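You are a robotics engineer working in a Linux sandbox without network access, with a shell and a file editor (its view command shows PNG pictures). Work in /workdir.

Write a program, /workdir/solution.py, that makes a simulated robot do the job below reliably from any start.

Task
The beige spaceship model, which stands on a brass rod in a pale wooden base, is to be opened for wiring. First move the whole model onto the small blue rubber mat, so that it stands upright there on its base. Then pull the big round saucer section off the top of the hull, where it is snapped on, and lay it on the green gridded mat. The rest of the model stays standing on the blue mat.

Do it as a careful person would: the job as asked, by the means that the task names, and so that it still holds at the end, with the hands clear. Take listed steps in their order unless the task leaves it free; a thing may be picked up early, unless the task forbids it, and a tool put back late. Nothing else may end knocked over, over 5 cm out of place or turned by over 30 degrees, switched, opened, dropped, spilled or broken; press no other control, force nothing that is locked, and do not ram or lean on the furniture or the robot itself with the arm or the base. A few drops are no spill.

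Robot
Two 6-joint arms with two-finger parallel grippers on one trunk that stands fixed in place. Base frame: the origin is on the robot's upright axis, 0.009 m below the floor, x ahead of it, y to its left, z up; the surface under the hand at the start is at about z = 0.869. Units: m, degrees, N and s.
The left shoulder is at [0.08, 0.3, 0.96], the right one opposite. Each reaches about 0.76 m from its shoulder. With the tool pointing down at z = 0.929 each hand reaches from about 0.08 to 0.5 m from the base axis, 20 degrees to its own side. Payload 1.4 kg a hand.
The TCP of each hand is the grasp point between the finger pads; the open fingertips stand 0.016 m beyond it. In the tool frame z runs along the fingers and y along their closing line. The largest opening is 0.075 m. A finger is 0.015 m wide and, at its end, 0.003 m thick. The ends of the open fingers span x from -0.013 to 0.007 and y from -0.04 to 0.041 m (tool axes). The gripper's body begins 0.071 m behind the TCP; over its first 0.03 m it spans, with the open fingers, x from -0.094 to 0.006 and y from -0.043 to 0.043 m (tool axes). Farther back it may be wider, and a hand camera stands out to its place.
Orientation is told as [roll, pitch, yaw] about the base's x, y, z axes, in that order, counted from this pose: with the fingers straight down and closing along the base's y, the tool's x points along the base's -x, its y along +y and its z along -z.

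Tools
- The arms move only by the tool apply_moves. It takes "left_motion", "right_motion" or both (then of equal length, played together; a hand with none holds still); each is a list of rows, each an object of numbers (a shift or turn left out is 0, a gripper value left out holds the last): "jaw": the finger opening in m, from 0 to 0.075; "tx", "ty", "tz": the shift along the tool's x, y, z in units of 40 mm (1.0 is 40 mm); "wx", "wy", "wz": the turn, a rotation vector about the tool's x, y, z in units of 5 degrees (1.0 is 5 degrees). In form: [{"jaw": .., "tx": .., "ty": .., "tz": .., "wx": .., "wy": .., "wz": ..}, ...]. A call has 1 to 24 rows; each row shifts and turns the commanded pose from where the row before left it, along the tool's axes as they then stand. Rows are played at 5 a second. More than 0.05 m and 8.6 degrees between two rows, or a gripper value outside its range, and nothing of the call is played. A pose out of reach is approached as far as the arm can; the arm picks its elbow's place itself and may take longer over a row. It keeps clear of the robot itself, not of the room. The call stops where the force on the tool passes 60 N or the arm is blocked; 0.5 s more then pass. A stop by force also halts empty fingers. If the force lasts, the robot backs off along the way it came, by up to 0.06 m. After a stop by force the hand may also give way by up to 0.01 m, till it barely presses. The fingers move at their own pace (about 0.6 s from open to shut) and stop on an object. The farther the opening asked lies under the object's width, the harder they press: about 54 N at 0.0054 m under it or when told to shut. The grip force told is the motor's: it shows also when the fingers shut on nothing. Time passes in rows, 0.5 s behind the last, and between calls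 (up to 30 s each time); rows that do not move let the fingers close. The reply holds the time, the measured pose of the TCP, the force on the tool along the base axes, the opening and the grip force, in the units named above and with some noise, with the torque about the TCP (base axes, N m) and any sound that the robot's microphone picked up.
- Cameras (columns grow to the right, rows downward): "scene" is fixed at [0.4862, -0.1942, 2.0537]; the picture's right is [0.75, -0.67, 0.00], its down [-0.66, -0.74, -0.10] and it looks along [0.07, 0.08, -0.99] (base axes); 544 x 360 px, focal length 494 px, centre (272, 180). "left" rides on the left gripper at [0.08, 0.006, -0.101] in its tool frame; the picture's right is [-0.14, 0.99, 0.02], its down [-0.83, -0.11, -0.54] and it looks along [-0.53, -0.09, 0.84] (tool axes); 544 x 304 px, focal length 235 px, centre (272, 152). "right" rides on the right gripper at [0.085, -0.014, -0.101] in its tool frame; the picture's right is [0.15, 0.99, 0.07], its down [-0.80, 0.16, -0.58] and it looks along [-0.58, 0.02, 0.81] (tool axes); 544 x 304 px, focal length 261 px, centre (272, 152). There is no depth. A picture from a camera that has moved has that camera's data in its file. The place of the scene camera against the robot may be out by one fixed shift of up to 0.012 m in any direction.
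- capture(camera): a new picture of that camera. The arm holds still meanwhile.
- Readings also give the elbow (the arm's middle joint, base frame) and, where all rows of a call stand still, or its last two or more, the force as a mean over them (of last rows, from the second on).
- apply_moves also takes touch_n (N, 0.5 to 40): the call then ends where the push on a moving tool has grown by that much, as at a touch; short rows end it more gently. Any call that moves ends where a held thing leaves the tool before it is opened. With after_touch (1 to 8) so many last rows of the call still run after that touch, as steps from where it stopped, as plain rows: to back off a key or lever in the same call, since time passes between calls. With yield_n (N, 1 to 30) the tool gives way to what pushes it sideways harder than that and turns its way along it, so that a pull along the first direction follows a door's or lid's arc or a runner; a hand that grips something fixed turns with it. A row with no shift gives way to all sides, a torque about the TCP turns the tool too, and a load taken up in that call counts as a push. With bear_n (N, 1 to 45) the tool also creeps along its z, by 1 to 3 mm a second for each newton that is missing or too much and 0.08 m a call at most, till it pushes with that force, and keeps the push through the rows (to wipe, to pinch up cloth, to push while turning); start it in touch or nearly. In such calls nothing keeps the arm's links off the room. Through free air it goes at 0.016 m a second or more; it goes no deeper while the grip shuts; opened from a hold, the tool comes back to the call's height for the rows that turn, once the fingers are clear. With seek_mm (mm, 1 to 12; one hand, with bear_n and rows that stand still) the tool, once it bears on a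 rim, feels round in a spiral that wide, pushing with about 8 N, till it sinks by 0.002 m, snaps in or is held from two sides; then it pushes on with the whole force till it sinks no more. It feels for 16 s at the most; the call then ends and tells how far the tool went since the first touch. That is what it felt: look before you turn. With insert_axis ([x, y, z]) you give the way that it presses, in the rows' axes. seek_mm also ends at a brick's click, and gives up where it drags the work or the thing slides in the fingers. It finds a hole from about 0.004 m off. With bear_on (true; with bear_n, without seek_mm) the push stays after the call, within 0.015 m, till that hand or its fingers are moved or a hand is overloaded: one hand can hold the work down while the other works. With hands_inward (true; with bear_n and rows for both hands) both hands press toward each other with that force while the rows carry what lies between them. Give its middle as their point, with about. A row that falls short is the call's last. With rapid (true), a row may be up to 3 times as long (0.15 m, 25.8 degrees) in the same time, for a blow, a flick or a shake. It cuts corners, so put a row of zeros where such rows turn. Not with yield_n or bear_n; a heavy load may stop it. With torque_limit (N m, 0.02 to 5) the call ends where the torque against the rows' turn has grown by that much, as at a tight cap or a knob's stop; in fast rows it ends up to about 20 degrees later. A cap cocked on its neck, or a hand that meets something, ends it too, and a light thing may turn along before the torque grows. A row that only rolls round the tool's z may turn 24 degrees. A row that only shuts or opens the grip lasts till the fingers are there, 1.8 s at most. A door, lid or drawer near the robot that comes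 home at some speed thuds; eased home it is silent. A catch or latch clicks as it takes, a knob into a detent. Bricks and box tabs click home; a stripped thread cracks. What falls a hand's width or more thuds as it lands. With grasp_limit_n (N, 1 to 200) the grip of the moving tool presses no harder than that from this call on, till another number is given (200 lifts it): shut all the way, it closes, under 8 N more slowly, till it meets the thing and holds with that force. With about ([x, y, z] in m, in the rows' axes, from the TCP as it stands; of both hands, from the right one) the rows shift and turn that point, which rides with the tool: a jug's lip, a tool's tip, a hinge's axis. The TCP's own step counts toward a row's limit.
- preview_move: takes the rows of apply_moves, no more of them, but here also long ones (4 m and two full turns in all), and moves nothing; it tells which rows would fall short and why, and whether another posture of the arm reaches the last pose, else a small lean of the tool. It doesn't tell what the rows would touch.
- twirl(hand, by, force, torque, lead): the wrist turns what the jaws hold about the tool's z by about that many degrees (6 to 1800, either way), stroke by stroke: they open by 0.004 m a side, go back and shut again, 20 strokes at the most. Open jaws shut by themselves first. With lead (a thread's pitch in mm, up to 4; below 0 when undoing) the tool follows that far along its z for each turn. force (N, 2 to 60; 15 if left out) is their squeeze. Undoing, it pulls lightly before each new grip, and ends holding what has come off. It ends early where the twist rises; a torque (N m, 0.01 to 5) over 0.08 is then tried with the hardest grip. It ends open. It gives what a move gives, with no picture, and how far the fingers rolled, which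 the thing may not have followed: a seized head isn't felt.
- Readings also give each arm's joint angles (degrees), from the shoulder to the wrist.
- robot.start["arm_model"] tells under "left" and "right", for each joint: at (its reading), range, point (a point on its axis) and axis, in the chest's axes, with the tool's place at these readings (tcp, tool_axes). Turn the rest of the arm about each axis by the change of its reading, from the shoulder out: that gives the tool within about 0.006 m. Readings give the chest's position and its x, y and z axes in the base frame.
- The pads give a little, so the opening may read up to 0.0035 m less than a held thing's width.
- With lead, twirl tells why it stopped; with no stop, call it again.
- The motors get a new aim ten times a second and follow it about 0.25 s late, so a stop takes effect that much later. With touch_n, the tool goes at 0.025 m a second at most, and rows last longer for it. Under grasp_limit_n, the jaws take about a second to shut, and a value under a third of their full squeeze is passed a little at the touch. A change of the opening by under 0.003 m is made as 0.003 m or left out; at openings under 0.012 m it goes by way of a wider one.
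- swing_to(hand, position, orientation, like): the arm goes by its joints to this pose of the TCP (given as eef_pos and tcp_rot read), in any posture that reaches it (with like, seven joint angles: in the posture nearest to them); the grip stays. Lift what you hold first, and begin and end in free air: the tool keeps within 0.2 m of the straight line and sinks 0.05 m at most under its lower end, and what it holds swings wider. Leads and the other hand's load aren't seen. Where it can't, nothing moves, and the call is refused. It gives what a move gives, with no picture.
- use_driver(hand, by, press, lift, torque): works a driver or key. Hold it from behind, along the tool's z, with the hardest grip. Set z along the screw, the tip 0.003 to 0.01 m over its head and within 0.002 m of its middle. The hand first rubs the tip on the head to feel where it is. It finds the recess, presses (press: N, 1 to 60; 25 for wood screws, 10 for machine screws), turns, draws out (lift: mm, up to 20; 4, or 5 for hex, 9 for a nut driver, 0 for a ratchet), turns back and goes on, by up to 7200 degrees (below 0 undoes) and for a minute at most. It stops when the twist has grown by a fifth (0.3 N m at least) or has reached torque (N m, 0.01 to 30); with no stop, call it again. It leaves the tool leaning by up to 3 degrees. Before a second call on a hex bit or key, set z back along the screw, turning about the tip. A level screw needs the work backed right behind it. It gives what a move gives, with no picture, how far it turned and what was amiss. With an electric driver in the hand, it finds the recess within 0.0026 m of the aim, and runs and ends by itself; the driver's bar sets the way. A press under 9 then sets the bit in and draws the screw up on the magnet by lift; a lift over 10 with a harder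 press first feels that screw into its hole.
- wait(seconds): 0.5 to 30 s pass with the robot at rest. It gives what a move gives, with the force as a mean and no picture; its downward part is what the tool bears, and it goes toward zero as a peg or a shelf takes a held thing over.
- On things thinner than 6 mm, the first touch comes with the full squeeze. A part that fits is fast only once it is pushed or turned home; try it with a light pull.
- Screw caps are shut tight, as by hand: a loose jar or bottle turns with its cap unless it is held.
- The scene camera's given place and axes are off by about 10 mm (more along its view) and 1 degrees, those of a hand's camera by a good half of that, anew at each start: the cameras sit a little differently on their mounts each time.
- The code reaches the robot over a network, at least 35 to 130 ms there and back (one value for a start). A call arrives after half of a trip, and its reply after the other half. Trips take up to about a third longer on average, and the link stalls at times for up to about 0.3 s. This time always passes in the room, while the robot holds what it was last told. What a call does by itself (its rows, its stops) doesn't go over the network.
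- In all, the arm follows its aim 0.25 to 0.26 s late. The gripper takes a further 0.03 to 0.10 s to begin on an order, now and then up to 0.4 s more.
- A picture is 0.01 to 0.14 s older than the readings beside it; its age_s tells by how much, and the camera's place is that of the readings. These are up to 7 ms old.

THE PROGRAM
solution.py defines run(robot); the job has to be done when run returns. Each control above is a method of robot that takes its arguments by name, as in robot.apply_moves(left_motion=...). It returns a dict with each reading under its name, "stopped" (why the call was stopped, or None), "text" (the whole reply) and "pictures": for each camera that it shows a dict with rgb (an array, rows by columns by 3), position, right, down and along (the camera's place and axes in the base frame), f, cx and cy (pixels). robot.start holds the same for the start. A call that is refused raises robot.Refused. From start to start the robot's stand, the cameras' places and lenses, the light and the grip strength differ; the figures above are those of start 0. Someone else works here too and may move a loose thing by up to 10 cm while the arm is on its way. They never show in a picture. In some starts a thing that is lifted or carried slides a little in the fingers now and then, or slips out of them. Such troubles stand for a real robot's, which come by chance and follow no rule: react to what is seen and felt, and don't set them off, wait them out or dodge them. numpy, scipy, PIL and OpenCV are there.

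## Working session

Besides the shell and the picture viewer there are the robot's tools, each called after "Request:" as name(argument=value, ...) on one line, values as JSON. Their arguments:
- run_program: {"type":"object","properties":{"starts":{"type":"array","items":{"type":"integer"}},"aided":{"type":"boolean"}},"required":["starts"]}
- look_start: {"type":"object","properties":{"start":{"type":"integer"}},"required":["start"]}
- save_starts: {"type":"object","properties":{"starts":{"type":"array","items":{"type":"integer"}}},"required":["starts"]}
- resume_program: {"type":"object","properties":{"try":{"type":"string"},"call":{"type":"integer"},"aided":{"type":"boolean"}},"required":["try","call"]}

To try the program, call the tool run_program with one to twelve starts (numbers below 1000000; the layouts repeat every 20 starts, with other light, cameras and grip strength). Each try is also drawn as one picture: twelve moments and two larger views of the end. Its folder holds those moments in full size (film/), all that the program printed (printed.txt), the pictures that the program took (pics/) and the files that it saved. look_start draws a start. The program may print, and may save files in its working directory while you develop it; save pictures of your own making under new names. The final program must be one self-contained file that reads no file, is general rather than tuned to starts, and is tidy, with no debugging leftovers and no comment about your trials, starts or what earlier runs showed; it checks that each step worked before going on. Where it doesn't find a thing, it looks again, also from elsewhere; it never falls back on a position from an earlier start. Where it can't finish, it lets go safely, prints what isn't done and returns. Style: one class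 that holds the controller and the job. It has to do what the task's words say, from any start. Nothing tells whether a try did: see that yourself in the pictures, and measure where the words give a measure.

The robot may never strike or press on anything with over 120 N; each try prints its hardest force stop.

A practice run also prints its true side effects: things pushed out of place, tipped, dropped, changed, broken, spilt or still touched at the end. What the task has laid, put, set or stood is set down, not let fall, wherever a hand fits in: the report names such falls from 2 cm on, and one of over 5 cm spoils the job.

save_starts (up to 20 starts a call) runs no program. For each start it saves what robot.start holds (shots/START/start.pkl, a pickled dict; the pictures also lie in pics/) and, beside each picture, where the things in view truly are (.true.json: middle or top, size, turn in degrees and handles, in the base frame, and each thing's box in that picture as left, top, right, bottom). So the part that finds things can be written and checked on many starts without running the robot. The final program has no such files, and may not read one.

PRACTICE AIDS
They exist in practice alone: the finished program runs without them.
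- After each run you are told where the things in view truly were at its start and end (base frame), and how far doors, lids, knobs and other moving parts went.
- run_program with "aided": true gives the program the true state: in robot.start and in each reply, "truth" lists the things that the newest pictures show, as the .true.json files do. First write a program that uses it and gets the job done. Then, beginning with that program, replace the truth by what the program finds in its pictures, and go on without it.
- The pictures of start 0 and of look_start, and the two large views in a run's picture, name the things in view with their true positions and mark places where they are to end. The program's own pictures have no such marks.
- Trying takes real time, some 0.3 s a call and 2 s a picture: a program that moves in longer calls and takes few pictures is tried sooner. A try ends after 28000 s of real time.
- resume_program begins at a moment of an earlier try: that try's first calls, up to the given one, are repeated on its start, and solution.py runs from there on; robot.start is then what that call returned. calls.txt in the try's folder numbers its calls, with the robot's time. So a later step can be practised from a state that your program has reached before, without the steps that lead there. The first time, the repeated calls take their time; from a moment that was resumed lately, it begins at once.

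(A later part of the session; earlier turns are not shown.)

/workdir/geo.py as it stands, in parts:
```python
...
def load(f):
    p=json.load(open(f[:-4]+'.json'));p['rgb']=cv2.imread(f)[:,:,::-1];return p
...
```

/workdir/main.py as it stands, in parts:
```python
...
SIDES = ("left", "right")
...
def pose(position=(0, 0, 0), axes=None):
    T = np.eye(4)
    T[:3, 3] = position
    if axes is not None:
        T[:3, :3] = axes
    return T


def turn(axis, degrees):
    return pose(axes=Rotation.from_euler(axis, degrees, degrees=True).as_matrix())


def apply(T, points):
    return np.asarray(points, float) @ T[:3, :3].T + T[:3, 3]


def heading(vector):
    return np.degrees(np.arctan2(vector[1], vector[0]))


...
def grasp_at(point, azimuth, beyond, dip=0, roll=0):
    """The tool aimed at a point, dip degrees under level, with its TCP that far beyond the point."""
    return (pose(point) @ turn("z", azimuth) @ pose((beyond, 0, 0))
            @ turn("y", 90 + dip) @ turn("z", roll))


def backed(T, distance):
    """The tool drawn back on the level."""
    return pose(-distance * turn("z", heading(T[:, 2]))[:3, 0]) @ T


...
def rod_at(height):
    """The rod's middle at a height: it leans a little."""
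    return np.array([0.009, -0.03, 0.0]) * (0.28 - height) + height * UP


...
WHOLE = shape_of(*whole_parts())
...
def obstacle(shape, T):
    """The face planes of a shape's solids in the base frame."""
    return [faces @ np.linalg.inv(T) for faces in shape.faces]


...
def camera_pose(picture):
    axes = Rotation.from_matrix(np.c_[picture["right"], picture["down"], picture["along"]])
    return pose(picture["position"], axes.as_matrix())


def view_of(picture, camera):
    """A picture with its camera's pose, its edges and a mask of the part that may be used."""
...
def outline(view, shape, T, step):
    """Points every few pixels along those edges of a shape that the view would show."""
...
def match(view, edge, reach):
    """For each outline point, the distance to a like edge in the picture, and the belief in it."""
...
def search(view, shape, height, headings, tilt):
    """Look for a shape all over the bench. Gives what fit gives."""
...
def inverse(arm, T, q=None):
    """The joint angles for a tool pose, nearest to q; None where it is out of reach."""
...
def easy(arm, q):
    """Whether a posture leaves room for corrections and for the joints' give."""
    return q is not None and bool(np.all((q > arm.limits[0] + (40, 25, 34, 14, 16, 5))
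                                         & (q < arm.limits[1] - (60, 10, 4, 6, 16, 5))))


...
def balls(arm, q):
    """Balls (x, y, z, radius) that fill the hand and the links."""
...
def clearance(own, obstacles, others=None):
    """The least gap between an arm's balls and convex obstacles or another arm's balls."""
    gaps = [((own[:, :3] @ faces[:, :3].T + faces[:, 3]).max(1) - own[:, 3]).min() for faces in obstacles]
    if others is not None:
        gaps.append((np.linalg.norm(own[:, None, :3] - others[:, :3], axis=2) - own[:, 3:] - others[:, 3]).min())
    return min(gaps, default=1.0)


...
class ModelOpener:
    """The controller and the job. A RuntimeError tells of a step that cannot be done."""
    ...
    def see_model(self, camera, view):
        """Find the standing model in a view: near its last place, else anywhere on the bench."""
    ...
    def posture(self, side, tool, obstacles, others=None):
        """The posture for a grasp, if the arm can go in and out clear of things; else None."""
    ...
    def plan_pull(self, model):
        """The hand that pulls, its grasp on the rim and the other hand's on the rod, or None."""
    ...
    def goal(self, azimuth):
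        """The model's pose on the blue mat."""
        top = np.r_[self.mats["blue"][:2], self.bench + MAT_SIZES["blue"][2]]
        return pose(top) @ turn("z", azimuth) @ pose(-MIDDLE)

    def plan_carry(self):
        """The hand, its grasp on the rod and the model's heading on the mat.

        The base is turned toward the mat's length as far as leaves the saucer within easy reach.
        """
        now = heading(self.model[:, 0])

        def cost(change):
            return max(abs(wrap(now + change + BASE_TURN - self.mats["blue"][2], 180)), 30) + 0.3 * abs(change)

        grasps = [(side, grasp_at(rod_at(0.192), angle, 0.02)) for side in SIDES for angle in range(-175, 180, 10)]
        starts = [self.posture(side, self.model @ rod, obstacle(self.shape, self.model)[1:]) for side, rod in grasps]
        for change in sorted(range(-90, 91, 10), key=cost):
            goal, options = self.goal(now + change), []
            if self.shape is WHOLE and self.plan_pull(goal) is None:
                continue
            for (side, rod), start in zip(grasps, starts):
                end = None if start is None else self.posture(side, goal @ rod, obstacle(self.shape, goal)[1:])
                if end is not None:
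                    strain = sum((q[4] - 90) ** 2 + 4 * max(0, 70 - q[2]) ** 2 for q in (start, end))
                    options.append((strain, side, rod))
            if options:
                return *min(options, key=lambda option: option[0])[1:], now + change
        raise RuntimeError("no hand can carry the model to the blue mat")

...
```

```bash
cd /workdir && cat off.py && cat mont.py && ls && ls runs && nproc
```

```text
# offline check of the scene perception and the planning on the saved starts
import pickle,json,time,sys,os
from main import *
np.set_printoptions(precision=3,suppress=True,linewidth=200)
class R: pass
for i in map(int,sys.argv[1:]):
    if not os.path.exists(f'shots/{i}/start.pkl'): continue
    r=R();r.start=pickle.load(open(f'shots/{i}/start.pkl','rb'));m=ModelOpener(r)
    tr={o['name']:o for o in json.load(open(f'shots/{i}/pics/000_scene.true.json'))['things']}
    p=r.start['pictures']['scene'];t=time.time()
    ok=m.see_model('scene',view_of(p,camera_pose(p)));t1=time.time()-t
    v=view_of(p,m.scene_fix@camera_pose(p))
    o=tr['spaceship model'];e=apply(m.model,(-.055,-.006,.1725))-o['centre']
    print(i,ok,'%.1fs'%t1,(e*1000).round(),round(heading(m.model[:,0])-o['yaw'],1),end=' ')
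    for c,n in (('blue','silicone soldering mat'),('green','green work mat')):
        if m.see_mat(c,'scene',v):
            a=m.mats[c];print(c,((a[:2]-e[:2]-tr[n]['centre'][:2])*1000).round(),round(wrap(a[2]-tr[n]['yaw'],180)),round(a[3]*MAT_SIZES[c][0]-tr[n]['size'][0],3),end=' ')
        else: print(c,None,end=' ');m.mats[c]=np.r_[tr[n]['centre'][:2]+e[:2],tr[n]['yaw'],1]
    t=time.time();side,rod,az=m.plan_carry();g=m.goal(az);s2,rim,rod2=m.plan_pull(g)
    for s in SIDES: m.arms[s].aim=m.tucked(s)[0]
    lay=m.plan_lay(s2)
    print('\n   ',side,round(heading(rod[:,2])),round(az-heading(m.model[:,0])),inverse(m.arms[side],m.model@rod).round(),inverse(m.arms[side],g@rod).round(),s2,round(heading(rim[:,2])),inverse(m.arms[s2],g@rim).round(),round(heading(rod2[:,2])),rod2[2,3],None if lay is None else inverse(m.arms[s2],lay).round(),'%.1fs'%(time.time()-t))
import sys,cv2,numpy as np
# mont.py out cols scale rot files...
out,cols,sc,rot=sys.argv[1],int(sys.argv[2]),float(sys.argv[3]),int(sys.argv[4])
ims=[]
for f in sys.argv[5:]:
    im=cv2.imread(f)
    if rot and ('left' in f.split('/')[-1] or 'right' in f.split('/')[-1]): im=im[::-1,::-1].copy()
    im=cv2.resize(im,None,fx=sc,fy=sc,interpolation=cv2.INTER_CUBIC if sc>1 else cv2.INTER_AREA)
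    cv2.putText(im,f.split('/')[-1][:-4],(4,14),0,0.45,(0,255,255),1)
    ims.append(im)
H=max(i.shape[0] for i in ims);W=max(i.shape[1] for i in ims)
ims=[cv2.copyMakeBorder(i,0,H-i.shape[0],0,W-i.shape[1],0) for i in ims]
while len(ims)%cols: ims.append(ims[0]*0)
cv2.imwrite(out,np.vstack([np.hstack(ims[k:k+cols]) for k in range(0,len(ims),cols)]))
F.json
P.json
ba.py
cal.py
exp.py
fing.py
geo.py
kin.py
main.py
mont.py
off.py
pics
runs
shots
solution.py
start0
t1.py
v
vis.py
002_start1
003_start0
004_start0
005_start0
006_start0
007_start0
008_start0
009_start0
010_start0
2
```

```bash
cd /workdir && cat > d1.py <<'E'
import pickle,json,time,sys,os
from main import *
np.set_printoptions(precision=3,suppress=True,linewidth=200)
class R: pass
i=int(sys.argv[1])
r=R();r.start=pickle.load(open(f'shots/{i}/start.pkl','rb'));m=ModelOpener(r)
tr={o['name']:o for o in json.load(open(f'shots/{i}/pics/000_scene.true.json'))['things']}
for n,o in tr.items(): print(n,o)
p=r.start['pictures']['scene']
m.see_model('scene',view_of(p,camera_pose(p)))
for c,n in (('blue','silicone soldering mat'),('green','green work mat')):
    m.mats[c]=np.r_[tr[n]['centre'][:2],tr[n]['yaw'],1]
print(m.model[:3,3],heading(m.model[:,0]))
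now=heading(m.model[:,0])
for side in SIDES:
  for angle in range(-175,180,10):
    rod=grasp_at(rod_at(0.192), angle, 0.02)
    arm=m.arms[side]
    for nm,T in (('s',m.model),('g',m.goal(now+40))):
      out=[]
      q=None
      for d in (0,.055,.11):
        q=inverse(arm,backed(T@rod,d),q)
        if q is None: out.append(None);continue
        out.append((q.round(),easy(arm,q),round(clearance(balls(arm,q),obstacle(WHOLE,T)[1:]),3)))
      if out[0] is not None: print(side,angle,nm,out)
for ch in range(-90,91,10): print(ch,m.plan_pull(m.goal(now+ch)) is not None,end='; ')
E
OMP_NUM_THREADS=1 python3 d1.py 2
```

```text
spaceship model {'name': 'spaceship model', 'centre': [0.736, 0.116, 1.029], 'size': [0.326, 0.237, 0.345], 'yaw': -89.0, 'tilt': 0, 'foot_top_z': [0.856, 1.201], 'box': [316, 23, 415, 206]}
soldering mat {'name': 'soldering mat', 'top': [0.513, 0.239, 0.859], 'size': [0.178, 0.094], 'yaw': -83.0}
silicone soldering mat {'name': 'silicone soldering mat', 'centre': [0.513, 0.239, 0.858], 'size': [0.199, 0.115, 0.005], 'yaw': -89.0, 'tilt': 0, 'foot_top_z': [0.856, 0.861], 'box': [223, 110, 289, 196]}
green work mat {'name': 'green work mat', 'centre': [0.449, -0.133, 0.858], 'size': [0.315, 0.231, 0.003], 'yaw': -89.0, 'tilt': 0, 'foot_top_z': [0.856, 0.859], 'box': [236, 209, 389, 360]}
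black lead {'name': 'black lead', 'centre': [0.689, -0.276, 0.859], 'corners': [[0.848, -0.125, 0.878], [0.842, -0.126, 0.878], [0.622, -0.404, 0.857], [0.666, -0.484, 0.862]], 'top_z': 0.878, 'box': [405, 222, 472, 360]}
red lead {'name': 'red lead', 'centre': [0.692, -0.289, 0.859], 'corners': [[0.848, -0.159, 0.878], [0.841, -0.159, 0.877], [0.623, -0.381, 0.857], [0.669, -0.482, 0.862]], 'top_z': 0.878, 'box': [411, 223, 474, 360]}
long crocodile clip {'name': 'long crocodile clip', 'centre': [0.698, -0.304, 0.858], 'size': [0.053, 0.007, 0.004], 'yaw': -134.0, 'tilt': 0, 'foot_top_z': [0.856, 0.86], 'box': [435, 278, 439, 292]}
wiring note {'name': 'wiring note', 'centre': [0.717, -0.119, 0.856], 'corners': [[0.819, -0.18, 0.856], [0.814, -0.051, 0.856], [0.615, -0.057, 0.856], [0.619, -0.187, 0.856]], 'top_z': 0.856, 'own_corners': [[0.615, -0.057, 0.856], [0.619, -0.187, 0.856], [0.819, -0.18, 0.856], [0.814, -0.051, 0.856]], 'lies_open': 1.0, 'box': [349, 195, 436, 267]}
blue led board {'name': 'blue led board', 'centre': [0.631, -0.595, 0.861], 'size': [0.05, 0.03, 0.01], 'yaw': -64.0, 'tilt': 0, 'foot_top_z': [0.856, 0.866]}
red clip lead {'name': 'red clip lead', 'centre': [0.786, -0.237, 0.857], 'corners': [[0.85, -0.178, 0.858], [0.85, -0.178, 0.858], [0.716, -0.286, 0.858], [0.716, -0.286, 0.858]], 'top_z': 0.858, 'box': [437, 225, 454, 278]}
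soft dusting brush {'name': 'soft dusting brush', 'centre': [0.624, 0.635, 0.86], 'size': [0.17, 0.008, 0.008], 'yaw': -113.0, 'tilt': 1, 'foot_top_z': [0.855, 0.865], 'box': [196, 0, 206, 42]}
soldering iron cord {'name': 'soldering iron cord', 'centre': [0.843, -0.286, 0.895], 'corners': [[1.079, -0.256, 0.863], [1.059, -0.222, 0.859], [0.721, -0.3, 1.002], [0.75, -0.408, 0.859]], 'top_z': 1.058, 'box': [452, 177, 544, 314]}
[0.748 0.053 0.865] -89.26638370611408
left -25 g [(array([ -9.,  24., 102., -36.,   7.,  -0.]), False, np.float64(0.001)), None, None]
left -15 g [(array([ -8.,  19., 109., -38.,  18.,   0.]), False, np.float64(-0.017)), (array([-16.,  17., 112., -39.,  10.,   0.]), False, np.float64(0.003)), (array([-24.,  16., 114., -39.,   2.,   0.]), False, np.float64(0.027))]
left -5 g [(array([ -7.,  15., 115., -40.,  29.,   0.]), True, np.float64(-0.027)), (array([-14.,  10., 121., -41.,  21.,   0.]), True, np.float64(-0.014)), (array([-23.,   7., 125., -41.,  13.,   0.]), False, np.float64(0.012))]
left 5 g [(array([ -5.,  10., 120., -41.,  41.,   0.]), True, np.float64(-0.026)), (array([-12.,   4., 128., -42.,  34.,   0.]), True, np.float64(-0.012)), (array([-20.,  -2., 134., -42.,  26.,   0.]), True, np.float64(0.012))]
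left 15 g [(array([ -1.,   7., 124., -41.,  54.,   0.]), True, np.float64(-0.013)), (array([ -8.,  -2., 134., -42.,  48.,   0.]), True, np.float64(0.006)), (array([-15., -11., 142., -40.,  40.,   0.]), True, np.float64(0.028))]
left 25 g [(array([  2.,   4., 127., -41.,  68.,  -0.]), True, np.float64(0.005)), (array([ -2.,  -7., 138., -41.,  64.,   0.]), True, np.float64(0.017)), (array([ -8., -19., 147., -38.,  58.,   0.]), True, np.float64(0.031))]
left 35 g [(array([  6.,   3., 129., -42.,  82.,  -0.]), True, np.float64(0.006)), (array([  5.,  -9., 140., -41.,  81.,  -0.]), True, np.float64(0.021)), (array([  3., -23., 150., -36.,  78.,   0.]), True, np.float64(0.044))]
left 45 g [(array([ 11.,   3., 129., -42.,  97.,   0.]), True, np.float64(0.006)), (array([ 12.,  -9., 140., -41.,  98.,  -0.]), True, np.float64(0.03)), (array([ 14., -24., 150., -36., 100.,  -0.]), True, np.float64(0.053))]
left 55 s [(array([16., 69., 24., -3., 72.,  0.]), False, np.float64(0.012)), (array([ 14.,  47.,  66., -23.,  70.,  -0.]), True, np.float64(0.041)), (array([ 12.,  35.,  87., -31.,  68.,  -0.]), True, np.float64(0.053))]
left 55 g [(array([ 15.,   4., 127., -42., 111.,  -0.]), True, np.float64(0.012)), (array([ 19.,  -7., 138., -41., 115.,  -0.]), True, np.float64(0.041)), (array([ 25., -19., 147., -38., 120.,  -0.]), True, np.float64(0.053))]
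left 65 s [(array([19., 65., 33., -7., 84., -0.]), False, np.float64(0.012)), (array([ 18.,  45.,  69., -24.,  84.,  -0.]), True, np.float64(0.025)), (array([ 17.,  32.,  90., -33.,  83.,  -0.]), True, np.float64(0.063))]
left 65 g [(array([ 19.,   7., 125., -41., 125.,  -0.]), True, np.float64(0.012)), (array([ 25.,  -3., 134., -42., 131.,  -0.]), True, np.float64(0.025)), (array([ 33., -12., 142., -40., 138.,  -0.]), True, np.float64(0.063))]
left 75 s [(array([21., 65., 32., -7., 97., -0.]), False, np.float64(0.012)), (array([ 22.,  45.,  69., -24.,  98.,  -0.]), True, np.float64(0.012)), (array([ 23.,  33.,  90., -33.,  99.,  -0.]), True, np.float64(0.039))]
left 75 g [(array([ 22.,  10., 120., -41., 138.,  -0.]), True, np.float64(0.012)), (array([ 29.,   3., 129., -42., 145.,  -0.]), True, np.float64(0.012)), (array([ 38.,  -3., 135., -42., 153.,  -0.]), True, np.float64(0.039))]
left 85 s [(array([ 24.,  70.,  22.,  -2., 109.,  -0.]), False, np.float64(0.012)), (array([ 26.,  47.,  65., -22., 111.,  -0.]), True, np.float64(0.012)), (array([ 28.,  35.,  86., -31., 114.,  -0.]), True, np.float64(0.045))]
left 85 g [(array([ 24.,  14., 115., -40., 150.,  -0.]), True, np.float64(0.012)), (array([ 32.,   9., 121., -41., 158.,  -0.]), True, np.float64(0.012)), (array([ 40.,   6., 125., -41., 166.,  -0.]), False, np.float64(0.045))]
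left 95 g [(array([ 26.,  19., 109., -38., 162.,  -0.]), True, np.float64(0.012)), (array([ 33.,  16., 113., -39., 169.,  -0.]), False, np.float64(0.012)), (array([ 41.,  15., 115., -40., 177.,  -0.]), False, np.float64(0.058))]
left 105 g [(array([ 27.,  24., 102., -36., 172.,   0.]), False, np.float64(0.012)), None, None]
right 65 g [(array([ 56.,  70.,  21.,  -1., 130.,  -0.]), False, np.float64(0.012)), (array([ 60.,  50.,  59., -19., 134.,  -0.]), True, np.float64(0.025)), (array([ 64.,  40.,  77., -27., 138.,  -0.]), True, np.float64(0.063))]
right 75 g [(array([ 54.,  60.,  41., -11., 118.,   0.]), True, np.float64(0.012)), (array([ 57.,  44.,  70., -24., 121.,   0.]), True, np.float64(0.012)), (array([ 60.,  33.,  88., -31., 124.,  -0.]), True, np.float64(0.039))]
right 85 g [(array([ 51.,  56.,  49., -14., 106.,   0.]), True, np.float64(0.012)), (array([ 53.,  40.,  76., -26., 107.,   0.]), True, np.float64(0.012)), (array([ 55.,  29.,  95., -34., 109.,   0.]), True, np.float64(0.045))]
right 95 g [(array([ 49.,  54.,  52., -16.,  93.,   0.]), True, np.float64(0.012)), (array([ 49.,  39.,  78., -27.,  93.,   0.]), True, np.float64(0.012)), (array([ 50.,  27.,  97., -34.,  94.,   0.]), True, np.float64(0.058))]
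right 105 g [(array([ 46.,  55.,  51., -15.,  81.,   0.]), True, np.float64(0.012)), (array([ 45.,  39.,  78., -27.,  80.,   0.]), True, np.float64(0.012)), (array([ 44.,  28.,  96., -34.,  78.,   0.]), True, np.float64(0.065))]
right 115 g [(array([ 44.,  57.,  46., -13.,  68.,   0.]), True, np.float64(0.012)), (array([ 42.,  42.,  73., -25.,  66.,   0.]), True, np.float64(0.012)), (array([ 39.,  31.,  92., -33.,  63.,   0.]), True, np.float64(0.067))]
right 125 g [(array([42., 63., 35., -8., 56.,  0.]), False, np.float64(0.012)), (array([ 38.,  47.,  65., -22.,  53.,   0.]), True, np.float64(0.012)), (array([ 34.,  36.,  83., -29.,  49.,   0.]), True, np.float64(0.062))]
-90 False; -80 False; -70 False; -60 False; -50 False; -40 False; -30 True; -20 True; -10 True; 0 True; 10 True; 20 True; 30 True; 40 True; 50 True; 60 True; 70 False; 80 False; 90 False; 
```

```bash
cd /workdir && cat > d2.py <<'E'
import pickle,json,time,sys,os
from main import *
np.set_printoptions(precision=3,suppress=True,linewidth=200)
class R: pass
r=R();r.start=pickle.load(open(f'shots/2/start.pkl','rb'));m=ModelOpener(r)
arm=m.arms['left'];print(arm.limits,arm.points)
for d in np.arange(0.68,0.76,0.004):
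    q=inverse(arm,grasp_at((0.08+d,0.3,0.86+0.192),0,0))
    print(round(d,3),None if q is None else q.round())
for i in range(20):
    if not os.path.exists(f'shots/{i}/start.pkl'): continue
    tr={o['name']:o for o in json.load(open(f'shots/{i}/pics/000_scene.true.json'))['things']}
    o=tr['spaceship model'];T=pose(o['centre'])@turn('z',o['yaw'])@pose((.055,.006,-.1725))
    p=apply(T,rod_at(.192))
    print(i,p,[round(np.hypot(p[0]-.08,p[1]-y),3) for y in (.3,-.3)],tr['silicone soldering mat']['centre'],tr['green work mat']['centre'])
E
OMP_NUM_THREADS=1 python3 d2.py
```

```text
[[-148.  -88.    2.  -88.    2. -118.]
 [ 173.  118.  175.   88.  178.  118.]] [[0.06  0.3   0.919]
 [0.08  0.3   0.96 ]
 [0.199 0.299 1.196]
 [0.441 0.298 1.126]
 [0.481 0.298 1.052]
 [0.441 0.298 1.017]]
0.68 [  0.  47.  68. -24.  90.  -0.]
0.684 [  0.  48.  66. -23.  90.  -0.]
0.688 [  0.  49.  64. -22.  90.  -0.]
0.692 [  0.  50.  62. -22.  90.  -0.]
0.696 [  0.  51.  60. -21.  90.  -0.]
0.7 [  0.  52.  57. -20.  90.  -0.]
0.704 [  0.  54.  55. -19.  90.  -0.]
0.708 [  0.  55.  53. -17.  90.  -0.]
0.712 [  0.  56.  50. -16.  90.  -0.]
0.716 [  0.  58.  47. -15.  90.  -0.]
0.72 [  0.  59.  44. -13.  90.  -0.]
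0.724 [  0.  61.  40. -12.  90.  -0.]
0.728 [  0.  63.  36. -10.  90.  -0.]
0.732 [ 0. 66. 32. -7. 90. -0.]
0.736 [ 0. 69. 25. -4. 90. -0.]
0.74 None
0.744 None
0.748 None
0.752 None
0.756 None
0 [ 0.747 -0.155  1.06 ] [np.float64(0.808), np.float64(0.683)] [0.525, 0.029, 0.871] [0.452, -0.34, 0.87]
1 [0.739 0.164 1.052] [np.float64(0.673), np.float64(0.806)] [0.497, 0.322, 0.862] [0.466, -0.054, 0.861]
2 [0.74  0.06  1.048] [np.float64(0.703), np.float64(0.752)] [0.513, 0.239, 0.858] [0.449, -0.133, 0.858]
3 [ 0.758 -0.159  1.052] [np.float64(0.819), np.float64(0.693)] [0.53, 0.019, 0.862] [0.469, -0.352, 0.861]
5 [0.754 0.134 1.054] [np.float64(0.694), np.float64(0.802)] [0.525, 0.31, 0.864] [0.467, -0.062, 0.863]
6 [0.718 0.04  1.052] [np.float64(0.689), np.float64(0.723)] [0.497, 0.226, 0.862] [0.422, -0.143, 0.861]
7 [ 0.756 -0.186  1.048] [np.float64(0.833), np.float64(0.686)] [0.521, -0.02, 0.858] [0.477, -0.394, 0.857]
8 [ 0.732 -0.164  1.058] [np.float64(0.801), np.float64(0.666)] [0.515, 0.027, 0.867] [0.431, -0.34, 0.867]
9 [0.711 0.128 1.044] [np.float64(0.654), np.float64(0.763)] [0.484, 0.306, 0.854] [0.421, -0.066, 0.853]
10 [ 0.723 -0.095  1.048] [np.float64(0.755), np.float64(0.675)] [0.494, 0.082, 0.858] [0.434, -0.29, 0.857]
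11 [ 0.75  -0.156  1.044] [np.float64(0.81), np.float64(0.685)] [0.546, 0.049, 0.854] [0.437, -0.311, 0.854]
12 [ 0.732 -0.187  1.058] [np.float64(0.814), np.float64(0.662)] [0.526, 0.016, 0.869] [0.422, -0.346, 0.868]
13 [0.706 0.074 1.044] [np.float64(0.666), np.float64(0.73)] [0.488, 0.263, 0.855] [0.408, -0.105, 0.854]
14 [ 0.721 -0.17   1.06 ] [np.float64(0.795), np.float64(0.655)] [0.513, 0.03, 0.87] [0.414, -0.334, 0.87]
15 [ 0.741 -0.197  1.05 ] [np.float64(0.827), np.float64(0.669)] [0.507, -0.028, 0.859] [0.459, -0.401, 0.859]
16 [ 0.742 -0.14   1.056] [np.float64(0.795), np.float64(0.682)] [0.533, 0.059, 0.867] [0.435, -0.305, 0.866]
17 [ 0.743 -0.187  1.05 ] [np.float64(0.822), np.float64(0.672)] [0.54, 0.02, 0.861] [0.429, -0.34, 0.86]
18 [ 0.754 -0.151  1.046] [np.float64(0.811), np.float64(0.691)] [0.547, 0.05, 0.856] [0.447, -0.313, 0.856]
19 [ 0.748 -0.192  1.054] [np.float64(0.829), np.float64(0.676)] [0.546, 0.016, 0.864] [0.434, -0.344, 0.863]
```

```bash
cd /workdir && python3 - <<'E'
s=open('main.py').read()
s=s.replace('''        grasps = [(side, grasp_at(rod_at(0.192), angle, 0.02)) for side in SIDES for angle in range(-175, 180, 10)]
        starts = [self.posture(side, self.model @ rod, obstacle(self.shape, self.model)[1:]) for side, rod in grasps]
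        for change in sorted(range(-90, 91, 10), key=cost):
            goal, options = self.goal(now + change), []
            if self.shape is WHOLE and self.plan_pull(goal) is None:
                continue
            for (side, rod), start in zip(grasps, starts):
                end = None if start is None else self.posture(side, goal @ rod, obstacle(self.shape, goal)[1:])
                if end is not None:
                    strain = sum((q[4] - 90) ** 2 + 4 * max(0, 70 - q[2]) ** 2 for q in (start, end))
                    options.append((strain, side, rod))
''','''        grasps = []
        for side, angle in product(SIDES, range(-175, 180, 10)):
            for beyond in (0.02, 0.012, 0.004):
                rod = grasp_at(rod_at(0.192), angle, beyond)
                start = self.posture(side, self.model @ rod, obstacle(self.shape, self.model)[1:])
                if start is not None:
                    grasps.append((side, rod, beyond, start))
                    break
        for change in sorted(range(-90, 91, 10), key=cost):
            goal, options = self.goal(now + change), []
            if self.shape is WHOLE and self.plan_pull(goal) is None:
                continue
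            for side, rod, beyond, start in grasps:
                end = self.posture(side, goal @ rod, obstacle(self.shape, goal)[1:])
                if end is not None:
                    strain = sum((q[4] - 90) ** 2 + 4 * max(0, 70 - q[2]) ** 2 for q in (start, end))
                    options.append(((-beyond, strain), side, rod))
''')
open('main.py','w').write(s)
E
OMP_NUM_THREADS=1 python3 off.py $(seq 2 10) > o1.txt 2>&1 & OMP_NUM_THREADS=1 python3 off.py $(seq 11 19) > o2.txt 2>&1; wait; cat o1.txt o2.txt
```

```text
2 True 4.6s [ 6. -8.  9.] -0.3 blue [-3. -2.] 0 -0.01 green [-7.  5.] -1 -0.015 
    left 65 40 [ 19.  60.  41. -12.  84.  -0.] [ 21.   7. 125. -41. 127.  -0.] right 75 [ 39.  26.  69.  -5. 104.  90.] 35 0.16 [ -2.   2. 156. -39.  52.  72.] 1.3s
3 True 3.9s [14.  5.  6.] -0.2 blue [-2.  4.] -1 -0.003 green None 
    right 95 40 [ 13.  60.  43. -12.  97.   0.] [ 28.  26. 100. -35.  72.   0.] right 75 [ 13.  10.  90. -10.  77.  90.] 35 0.16 [-30.   2. 156. -41.  55.  73.] 1.3s
5 True 4.2s [  5. -28.   4.] -0.5 blue None green [-7. -1.] -1 -0.004 
    left 75 40 [ 16.  62.  38. -10.  92.  -0.] [ 15.  11. 120. -40. 131.  -0.] right 75 [ 43.  40.  46.   4. 106.  90.] 35 0.16 [  8.   6. 152. -43.  62.  78.] 1.3s
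6 True 4.3s [10. 15.  4.] 0.9 blue [-6. -2.] 1 -0.002 green [ -4. -12.] 1 0.006 
    left 65 40 [ 19.  57.  48. -15.  84.   0.] [ 19.   4. 127. -42. 124.   0.] right 75 [ 42.  24.  72.  -5. 107.  90.] 35 0.16 [ -4.  -2. 159. -38.  50.  70.] 1.3s
7 True 4.2s [11. 26. 10.] 1.0 blue [-7. -4.] 1 -0.007 green None 
    right 95 40 [ 11.  61.  41. -11.  91.   0.] [ 25.  23. 104. -36.  65.   0.] right 75 [  8.   9.  91. -10.  68.  90.] 35 0.16 [-32.   4. 154. -41.  55.  74.] 1.3s
8 True 4.8s [-8. -4. -0.] -0.8 blue [-2.  4.] -1 -0.005 green None 
    right 95 40 [ 14.  46.  67. -23. 102.  -0.] [ 31.  20. 108. -38.  79.  -0.] right 75 [ 16.  -1. 102. -11.  84.  90.] 35 0.16 [-38. -11. 166. -35.  48.  69.] 1.3s
9 True 4.4s [ 193. -266.   14.] 229.3 blue None green None Traceback (most recent call last):
  File "/workdir/off.py", line 19, in <module>
    t=time.time();side,rod,az=m.plan_carry();g=m.goal(az);s2,rim,rod2=m.plan_pull(g)
                              ~~~~~~~~~~~~^^
  File "/workdir/main.py", line 835, in plan_carry
    raise RuntimeError("no hand can carry the model to the blue mat")
RuntimeError: no hand can carry the model to the blue mat
11 True 4.8s [10. -2. 13.] -0.5 blue [-1.  2.] -1 -0.002 green None 
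    right 105 40 [ 12.  57.  48. -15.  94.  -0.] [ 29.  31.  91. -32.  70.   0.] right 75 [ 19.   8.  92. -10.  91.  90.] 35 0.16 [-30.  -6. 163. -38.  50.  71.] 1.2s
12 True 4.0s [ 3. 16. -1.] 0.0 blue [-4.  0.] 0 -0.002 green [-3. -3.] 0 -0.002 
    right 95 40 [ 14.  50.  61. -21. 104.   0.] [ 31.  24. 103. -36.  81.   0.] right 75 [ 17.   2.  98. -11.  87.  90.] 35 0.16 [-38. -10. 165. -32.  45.  66.] 1.2s
13 True 4.2s [ 0. 12. 13.] 0.3 blue None green [-5. -2.] 0 -0.002 
    left 65 40 [ 16.  47.  65. -22.  79.  -0.] [ 13.  -1. 133. -42. 117.   0.] right 75 [ 47.  28.  66.  -4. 114.  90.] 35 0.16 [  3.  -2. 159. -38.  50.  70.] 1.2s
14 True 4.3s [-0.  8. -3.] 0.1 blue [-2.  2.] 0 -0.002 green [-5.  2.] 0 -0.003 
    right 95 40 [ 15.  46.  67. -23. 105.   0.] [ 33.  22. 105. -37.  83.   0.] right 75 [ 19.  -0. 101. -11.  89.  90.] 35 0.16 [-40. -14. 167. -29.  43.  64.] 1.2s
15 True 3.8s [ 4. 11.  8.] 0.3 blue [-2.  4.] 0 -0.006 green None 
    right 85 40 [ 12.  52.  57. -19. 104.  -0.] [ 28.  17. 112. -39.  79.  -0.] right 75 [  7.   3.  97. -10.  69.  90.] 35 0.16 [-38.  -1. 158. -40.  54.  73.] 1.3s
16 True 4.0s [-15.  -9.   1.] -0.7 blue [-3.  3.] -1 -0.008 green None 
    right 105 40 [ 13.  47.  65. -22.  93.  -0.] [ 31.  25. 100. -35.  70.  -0.] right 75 [ 21.   2.  99. -11.  90.  90.] 35 0.16 [-34. -13. 167. -34.  48.  69.] 1.2s
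17 True 4.1s [12.  1.  6.] -0.4 blue [-3.  1.] 0 -0.002 green [-4. -2.] 0 -0.003 
    right 105 40 [ 10.  53.  54. -18.  91.   0.] [ 26.  28.  96. -34.  67.   0.] right 75 [ 15.   5.  95. -10.  87.  90.] 35 0.16 [-36.  -8. 164. -37.  50.  70.] 1.2s
18 True 4.2s [-8. -1. 10.] 0.9 blue [-5. -2.] 1 -0.004 green None 
    right 105 40 [ 13.  53.  55. -18.  92.   0.] [ 29.  28.  96. -34.  68.   0.] right 75 [ 19.   5.  95. -10.  88.  90.] 35 0.16 [-32.  -8. 164. -37.  50.  70.] 1.3s
19 True 4.4s [ -7. -14.   3.] 0.3 blue [-4. -0.] 0 -0.002 green None 
    right 95 40 [ 10.  49.  62. -21. 102.  -0.] [ 28.  22. 105. -37.  79.  -0.] right 75 [ 13.   1.  99. -11.  85.  90.] 35 0.16 [-39. -10. 166. -36.  49.  70.] 1.2s
```

```bash
cd /workdir && cat > dv.py <<'E'
from main import *
import main
def draw(view,items,scale=2):
    im=cv2.resize((view.rgb[...,::-1]*255).astype(np.uint8),None,fx=scale,fy=scale,interpolation=cv2.INTER_CUBIC)
    for shape,T,col in items:
        e=outline(view,shape,T,3)
        if len(e.points)==0: continue
        g,b=match(view,e,1)
        for p,bb in zip(e.pixels,b):
            cv2.circle(im,tuple(((p+0.5)*scale).astype(int).tolist()),1,col if bb>0.5 else (0,0,255),-1)
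    return im
E
cat > d3.py <<'E'
import pickle,json,time,sys,os
from dv import *
np.set_printoptions(precision=3,suppress=True,linewidth=200)
of=main.fit
def lf(*a):
    T,s=of(*a);print('   ',a[2][:2,3],round(heading(a[2][:,0])),'->',T[:3,3],round(heading(T[:,0])),round(s,2),len(outline(a[0],a[1],T,3).points));return T,s
main.fit=lf
for i in map(int,sys.argv[1:]):
    st=pickle.load(open(f'shots/{i}/start.pkl','rb'))
    tr={o['name']:o for o in json.load(open(f'shots/{i}/pics/000_scene.true.json'))['things']}
    o=tr['spaceship model'];T0=pose(o['centre'])@turn('z',o['yaw'])@pose((.055,.006,-.1725))
    p=st['pictures']['scene'];v=view_of(p,camera_pose(p))
    print(i,T0[:3,3])
    T,s=search(v,WHOLE,.865,range(0,360,8),.8)
    T1,s1=lf(v,WHOLE,T0,T0[:3,3],0.014,(.8,.8,5))
    cv2.imwrite('v/a.png',draw(v,[(WHOLE,T,(0,255,0)),(WHOLE,T1,(255,255,0))]))
E
OMP_NUM_THREADS=1 python3 d3.py 0 1 5 10 9
```

```text
0 [ 0.75  -0.154  0.868]
    [ 0.733 -0.144] -88 -> [ 0.74  -0.142  0.832] -91 0.79 577
    [ 0.744 -0.144] -96 -> [ 0.74  -0.143  0.832] -91 0.79 577
    [ 0.833 -0.311] 152 -> [ 0.853 -0.31   0.83 ] 153 0.66 458
    [ 0.711 -0.144] -80 -> [ 0.74  -0.142  0.832] -90 0.79 577
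    [ 0.822 -0.322] 144 -> [ 0.842 -0.322  0.828] 145 0.65 462
    [ 0.844 -0.3  ] 160 -> [ 0.857 -0.308  0.826] 155 0.65 453
    [ 0.75  -0.154] -90 -> [ 0.74  -0.142  0.832] -90 0.79 577
1 [0.742 0.165 0.86 ]
    [0.733 0.156] -88 -> [0.733 0.156 0.841] -84 0.8 475
    [0.722 0.156] -80 -> [0.734 0.156 0.841] -84 0.81 475
    [0.744 0.156] -96 -> [0.733 0.155 0.841] -84 0.81 475
    [ 0.767 -0.067] 104 -> [ 0.779 -0.078  0.839] 101 0.53 448
    [ 0.678 -0.044] 56 -> [ 0.695 -0.047  0.831] 56 0.5 475
    [ 0.667 -0.044] 48 -> [ 0.692 -0.047  0.83 ] 55 0.5 476
    [0.742 0.165] -84 -> [0.734 0.156 0.841] -84 0.81 475
5 [0.757 0.135 0.862]
    [0.767 0.111] -88 -> [0.762 0.108 0.862] -89 0.81 576
    [0.744 0.111] -80 -> [0.762 0.108 0.862] -89 0.81 576
    [0.778 0.111] -96 -> [0.762 0.108 0.862] -89 0.81 575
    [ 0.811 -0.1  ] 112 -> [ 0.825 -0.1    0.853] 111 0.61 559
    [ 0.878 -0.022] 168 -> [ 0.884 -0.024  0.858] 165 0.73 421
    [ 0.7   -0.089] 56 -> [ 0.72  -0.09   0.849] 57 0.53 625
    [0.757 0.135] -88 -> [0.762 0.108 0.862] -89 0.81 576
10 [ 0.726 -0.094  0.856]
    [ 0.733 -0.089] -88 -> [ 0.744 -0.089  0.842] -88 0.8 557
    [ 0.711 -0.089] -80 -> [ 0.744 -0.089  0.842] -88 0.8 557
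    [ 0.744 -0.089] -96 -> [ 0.744 -0.089  0.842] -88 0.8 557
    [ 0.722 -0.1  ] -88 -> [ 0.744 -0.089  0.842] -88 0.8 557
    [ 0.789 -0.3  ] 120 -> [ 0.789 -0.311  0.844] 113 0.58 486
    [ 0.844 -0.211] 176 -> [ 0.863 -0.216  0.84 ] -179 0.6 419
    [ 0.726 -0.094] -88 -> [ 0.744 -0.089  0.842] -88 0.8 557
9 [0.714 0.129 0.852]
    [0.744 0.144] -88 -> [0.757 0.145 0.86 ] -88 0.79 583
    [0.756 0.144] -96 -> [0.757 0.145 0.86 ] -88 0.79 583
    [0.733 0.133] -80 -> [0.757 0.145 0.86 ] -88 0.78 583
    [ 0.856 -0.011] 160 -> [ 0.861 -0.019  0.861] 158 0.78 328
    [ 0.833 -0.056] 136 -> [ 0.854 -0.052  0.857] 140 0.79 325
    [ 0.844 -0.044] 144 -> [ 0.855 -0.047  0.858] 142 0.79 324
    [0.714 0.129] -89 -> [0.757 0.145 0.86 ] -88 0.79 583
```

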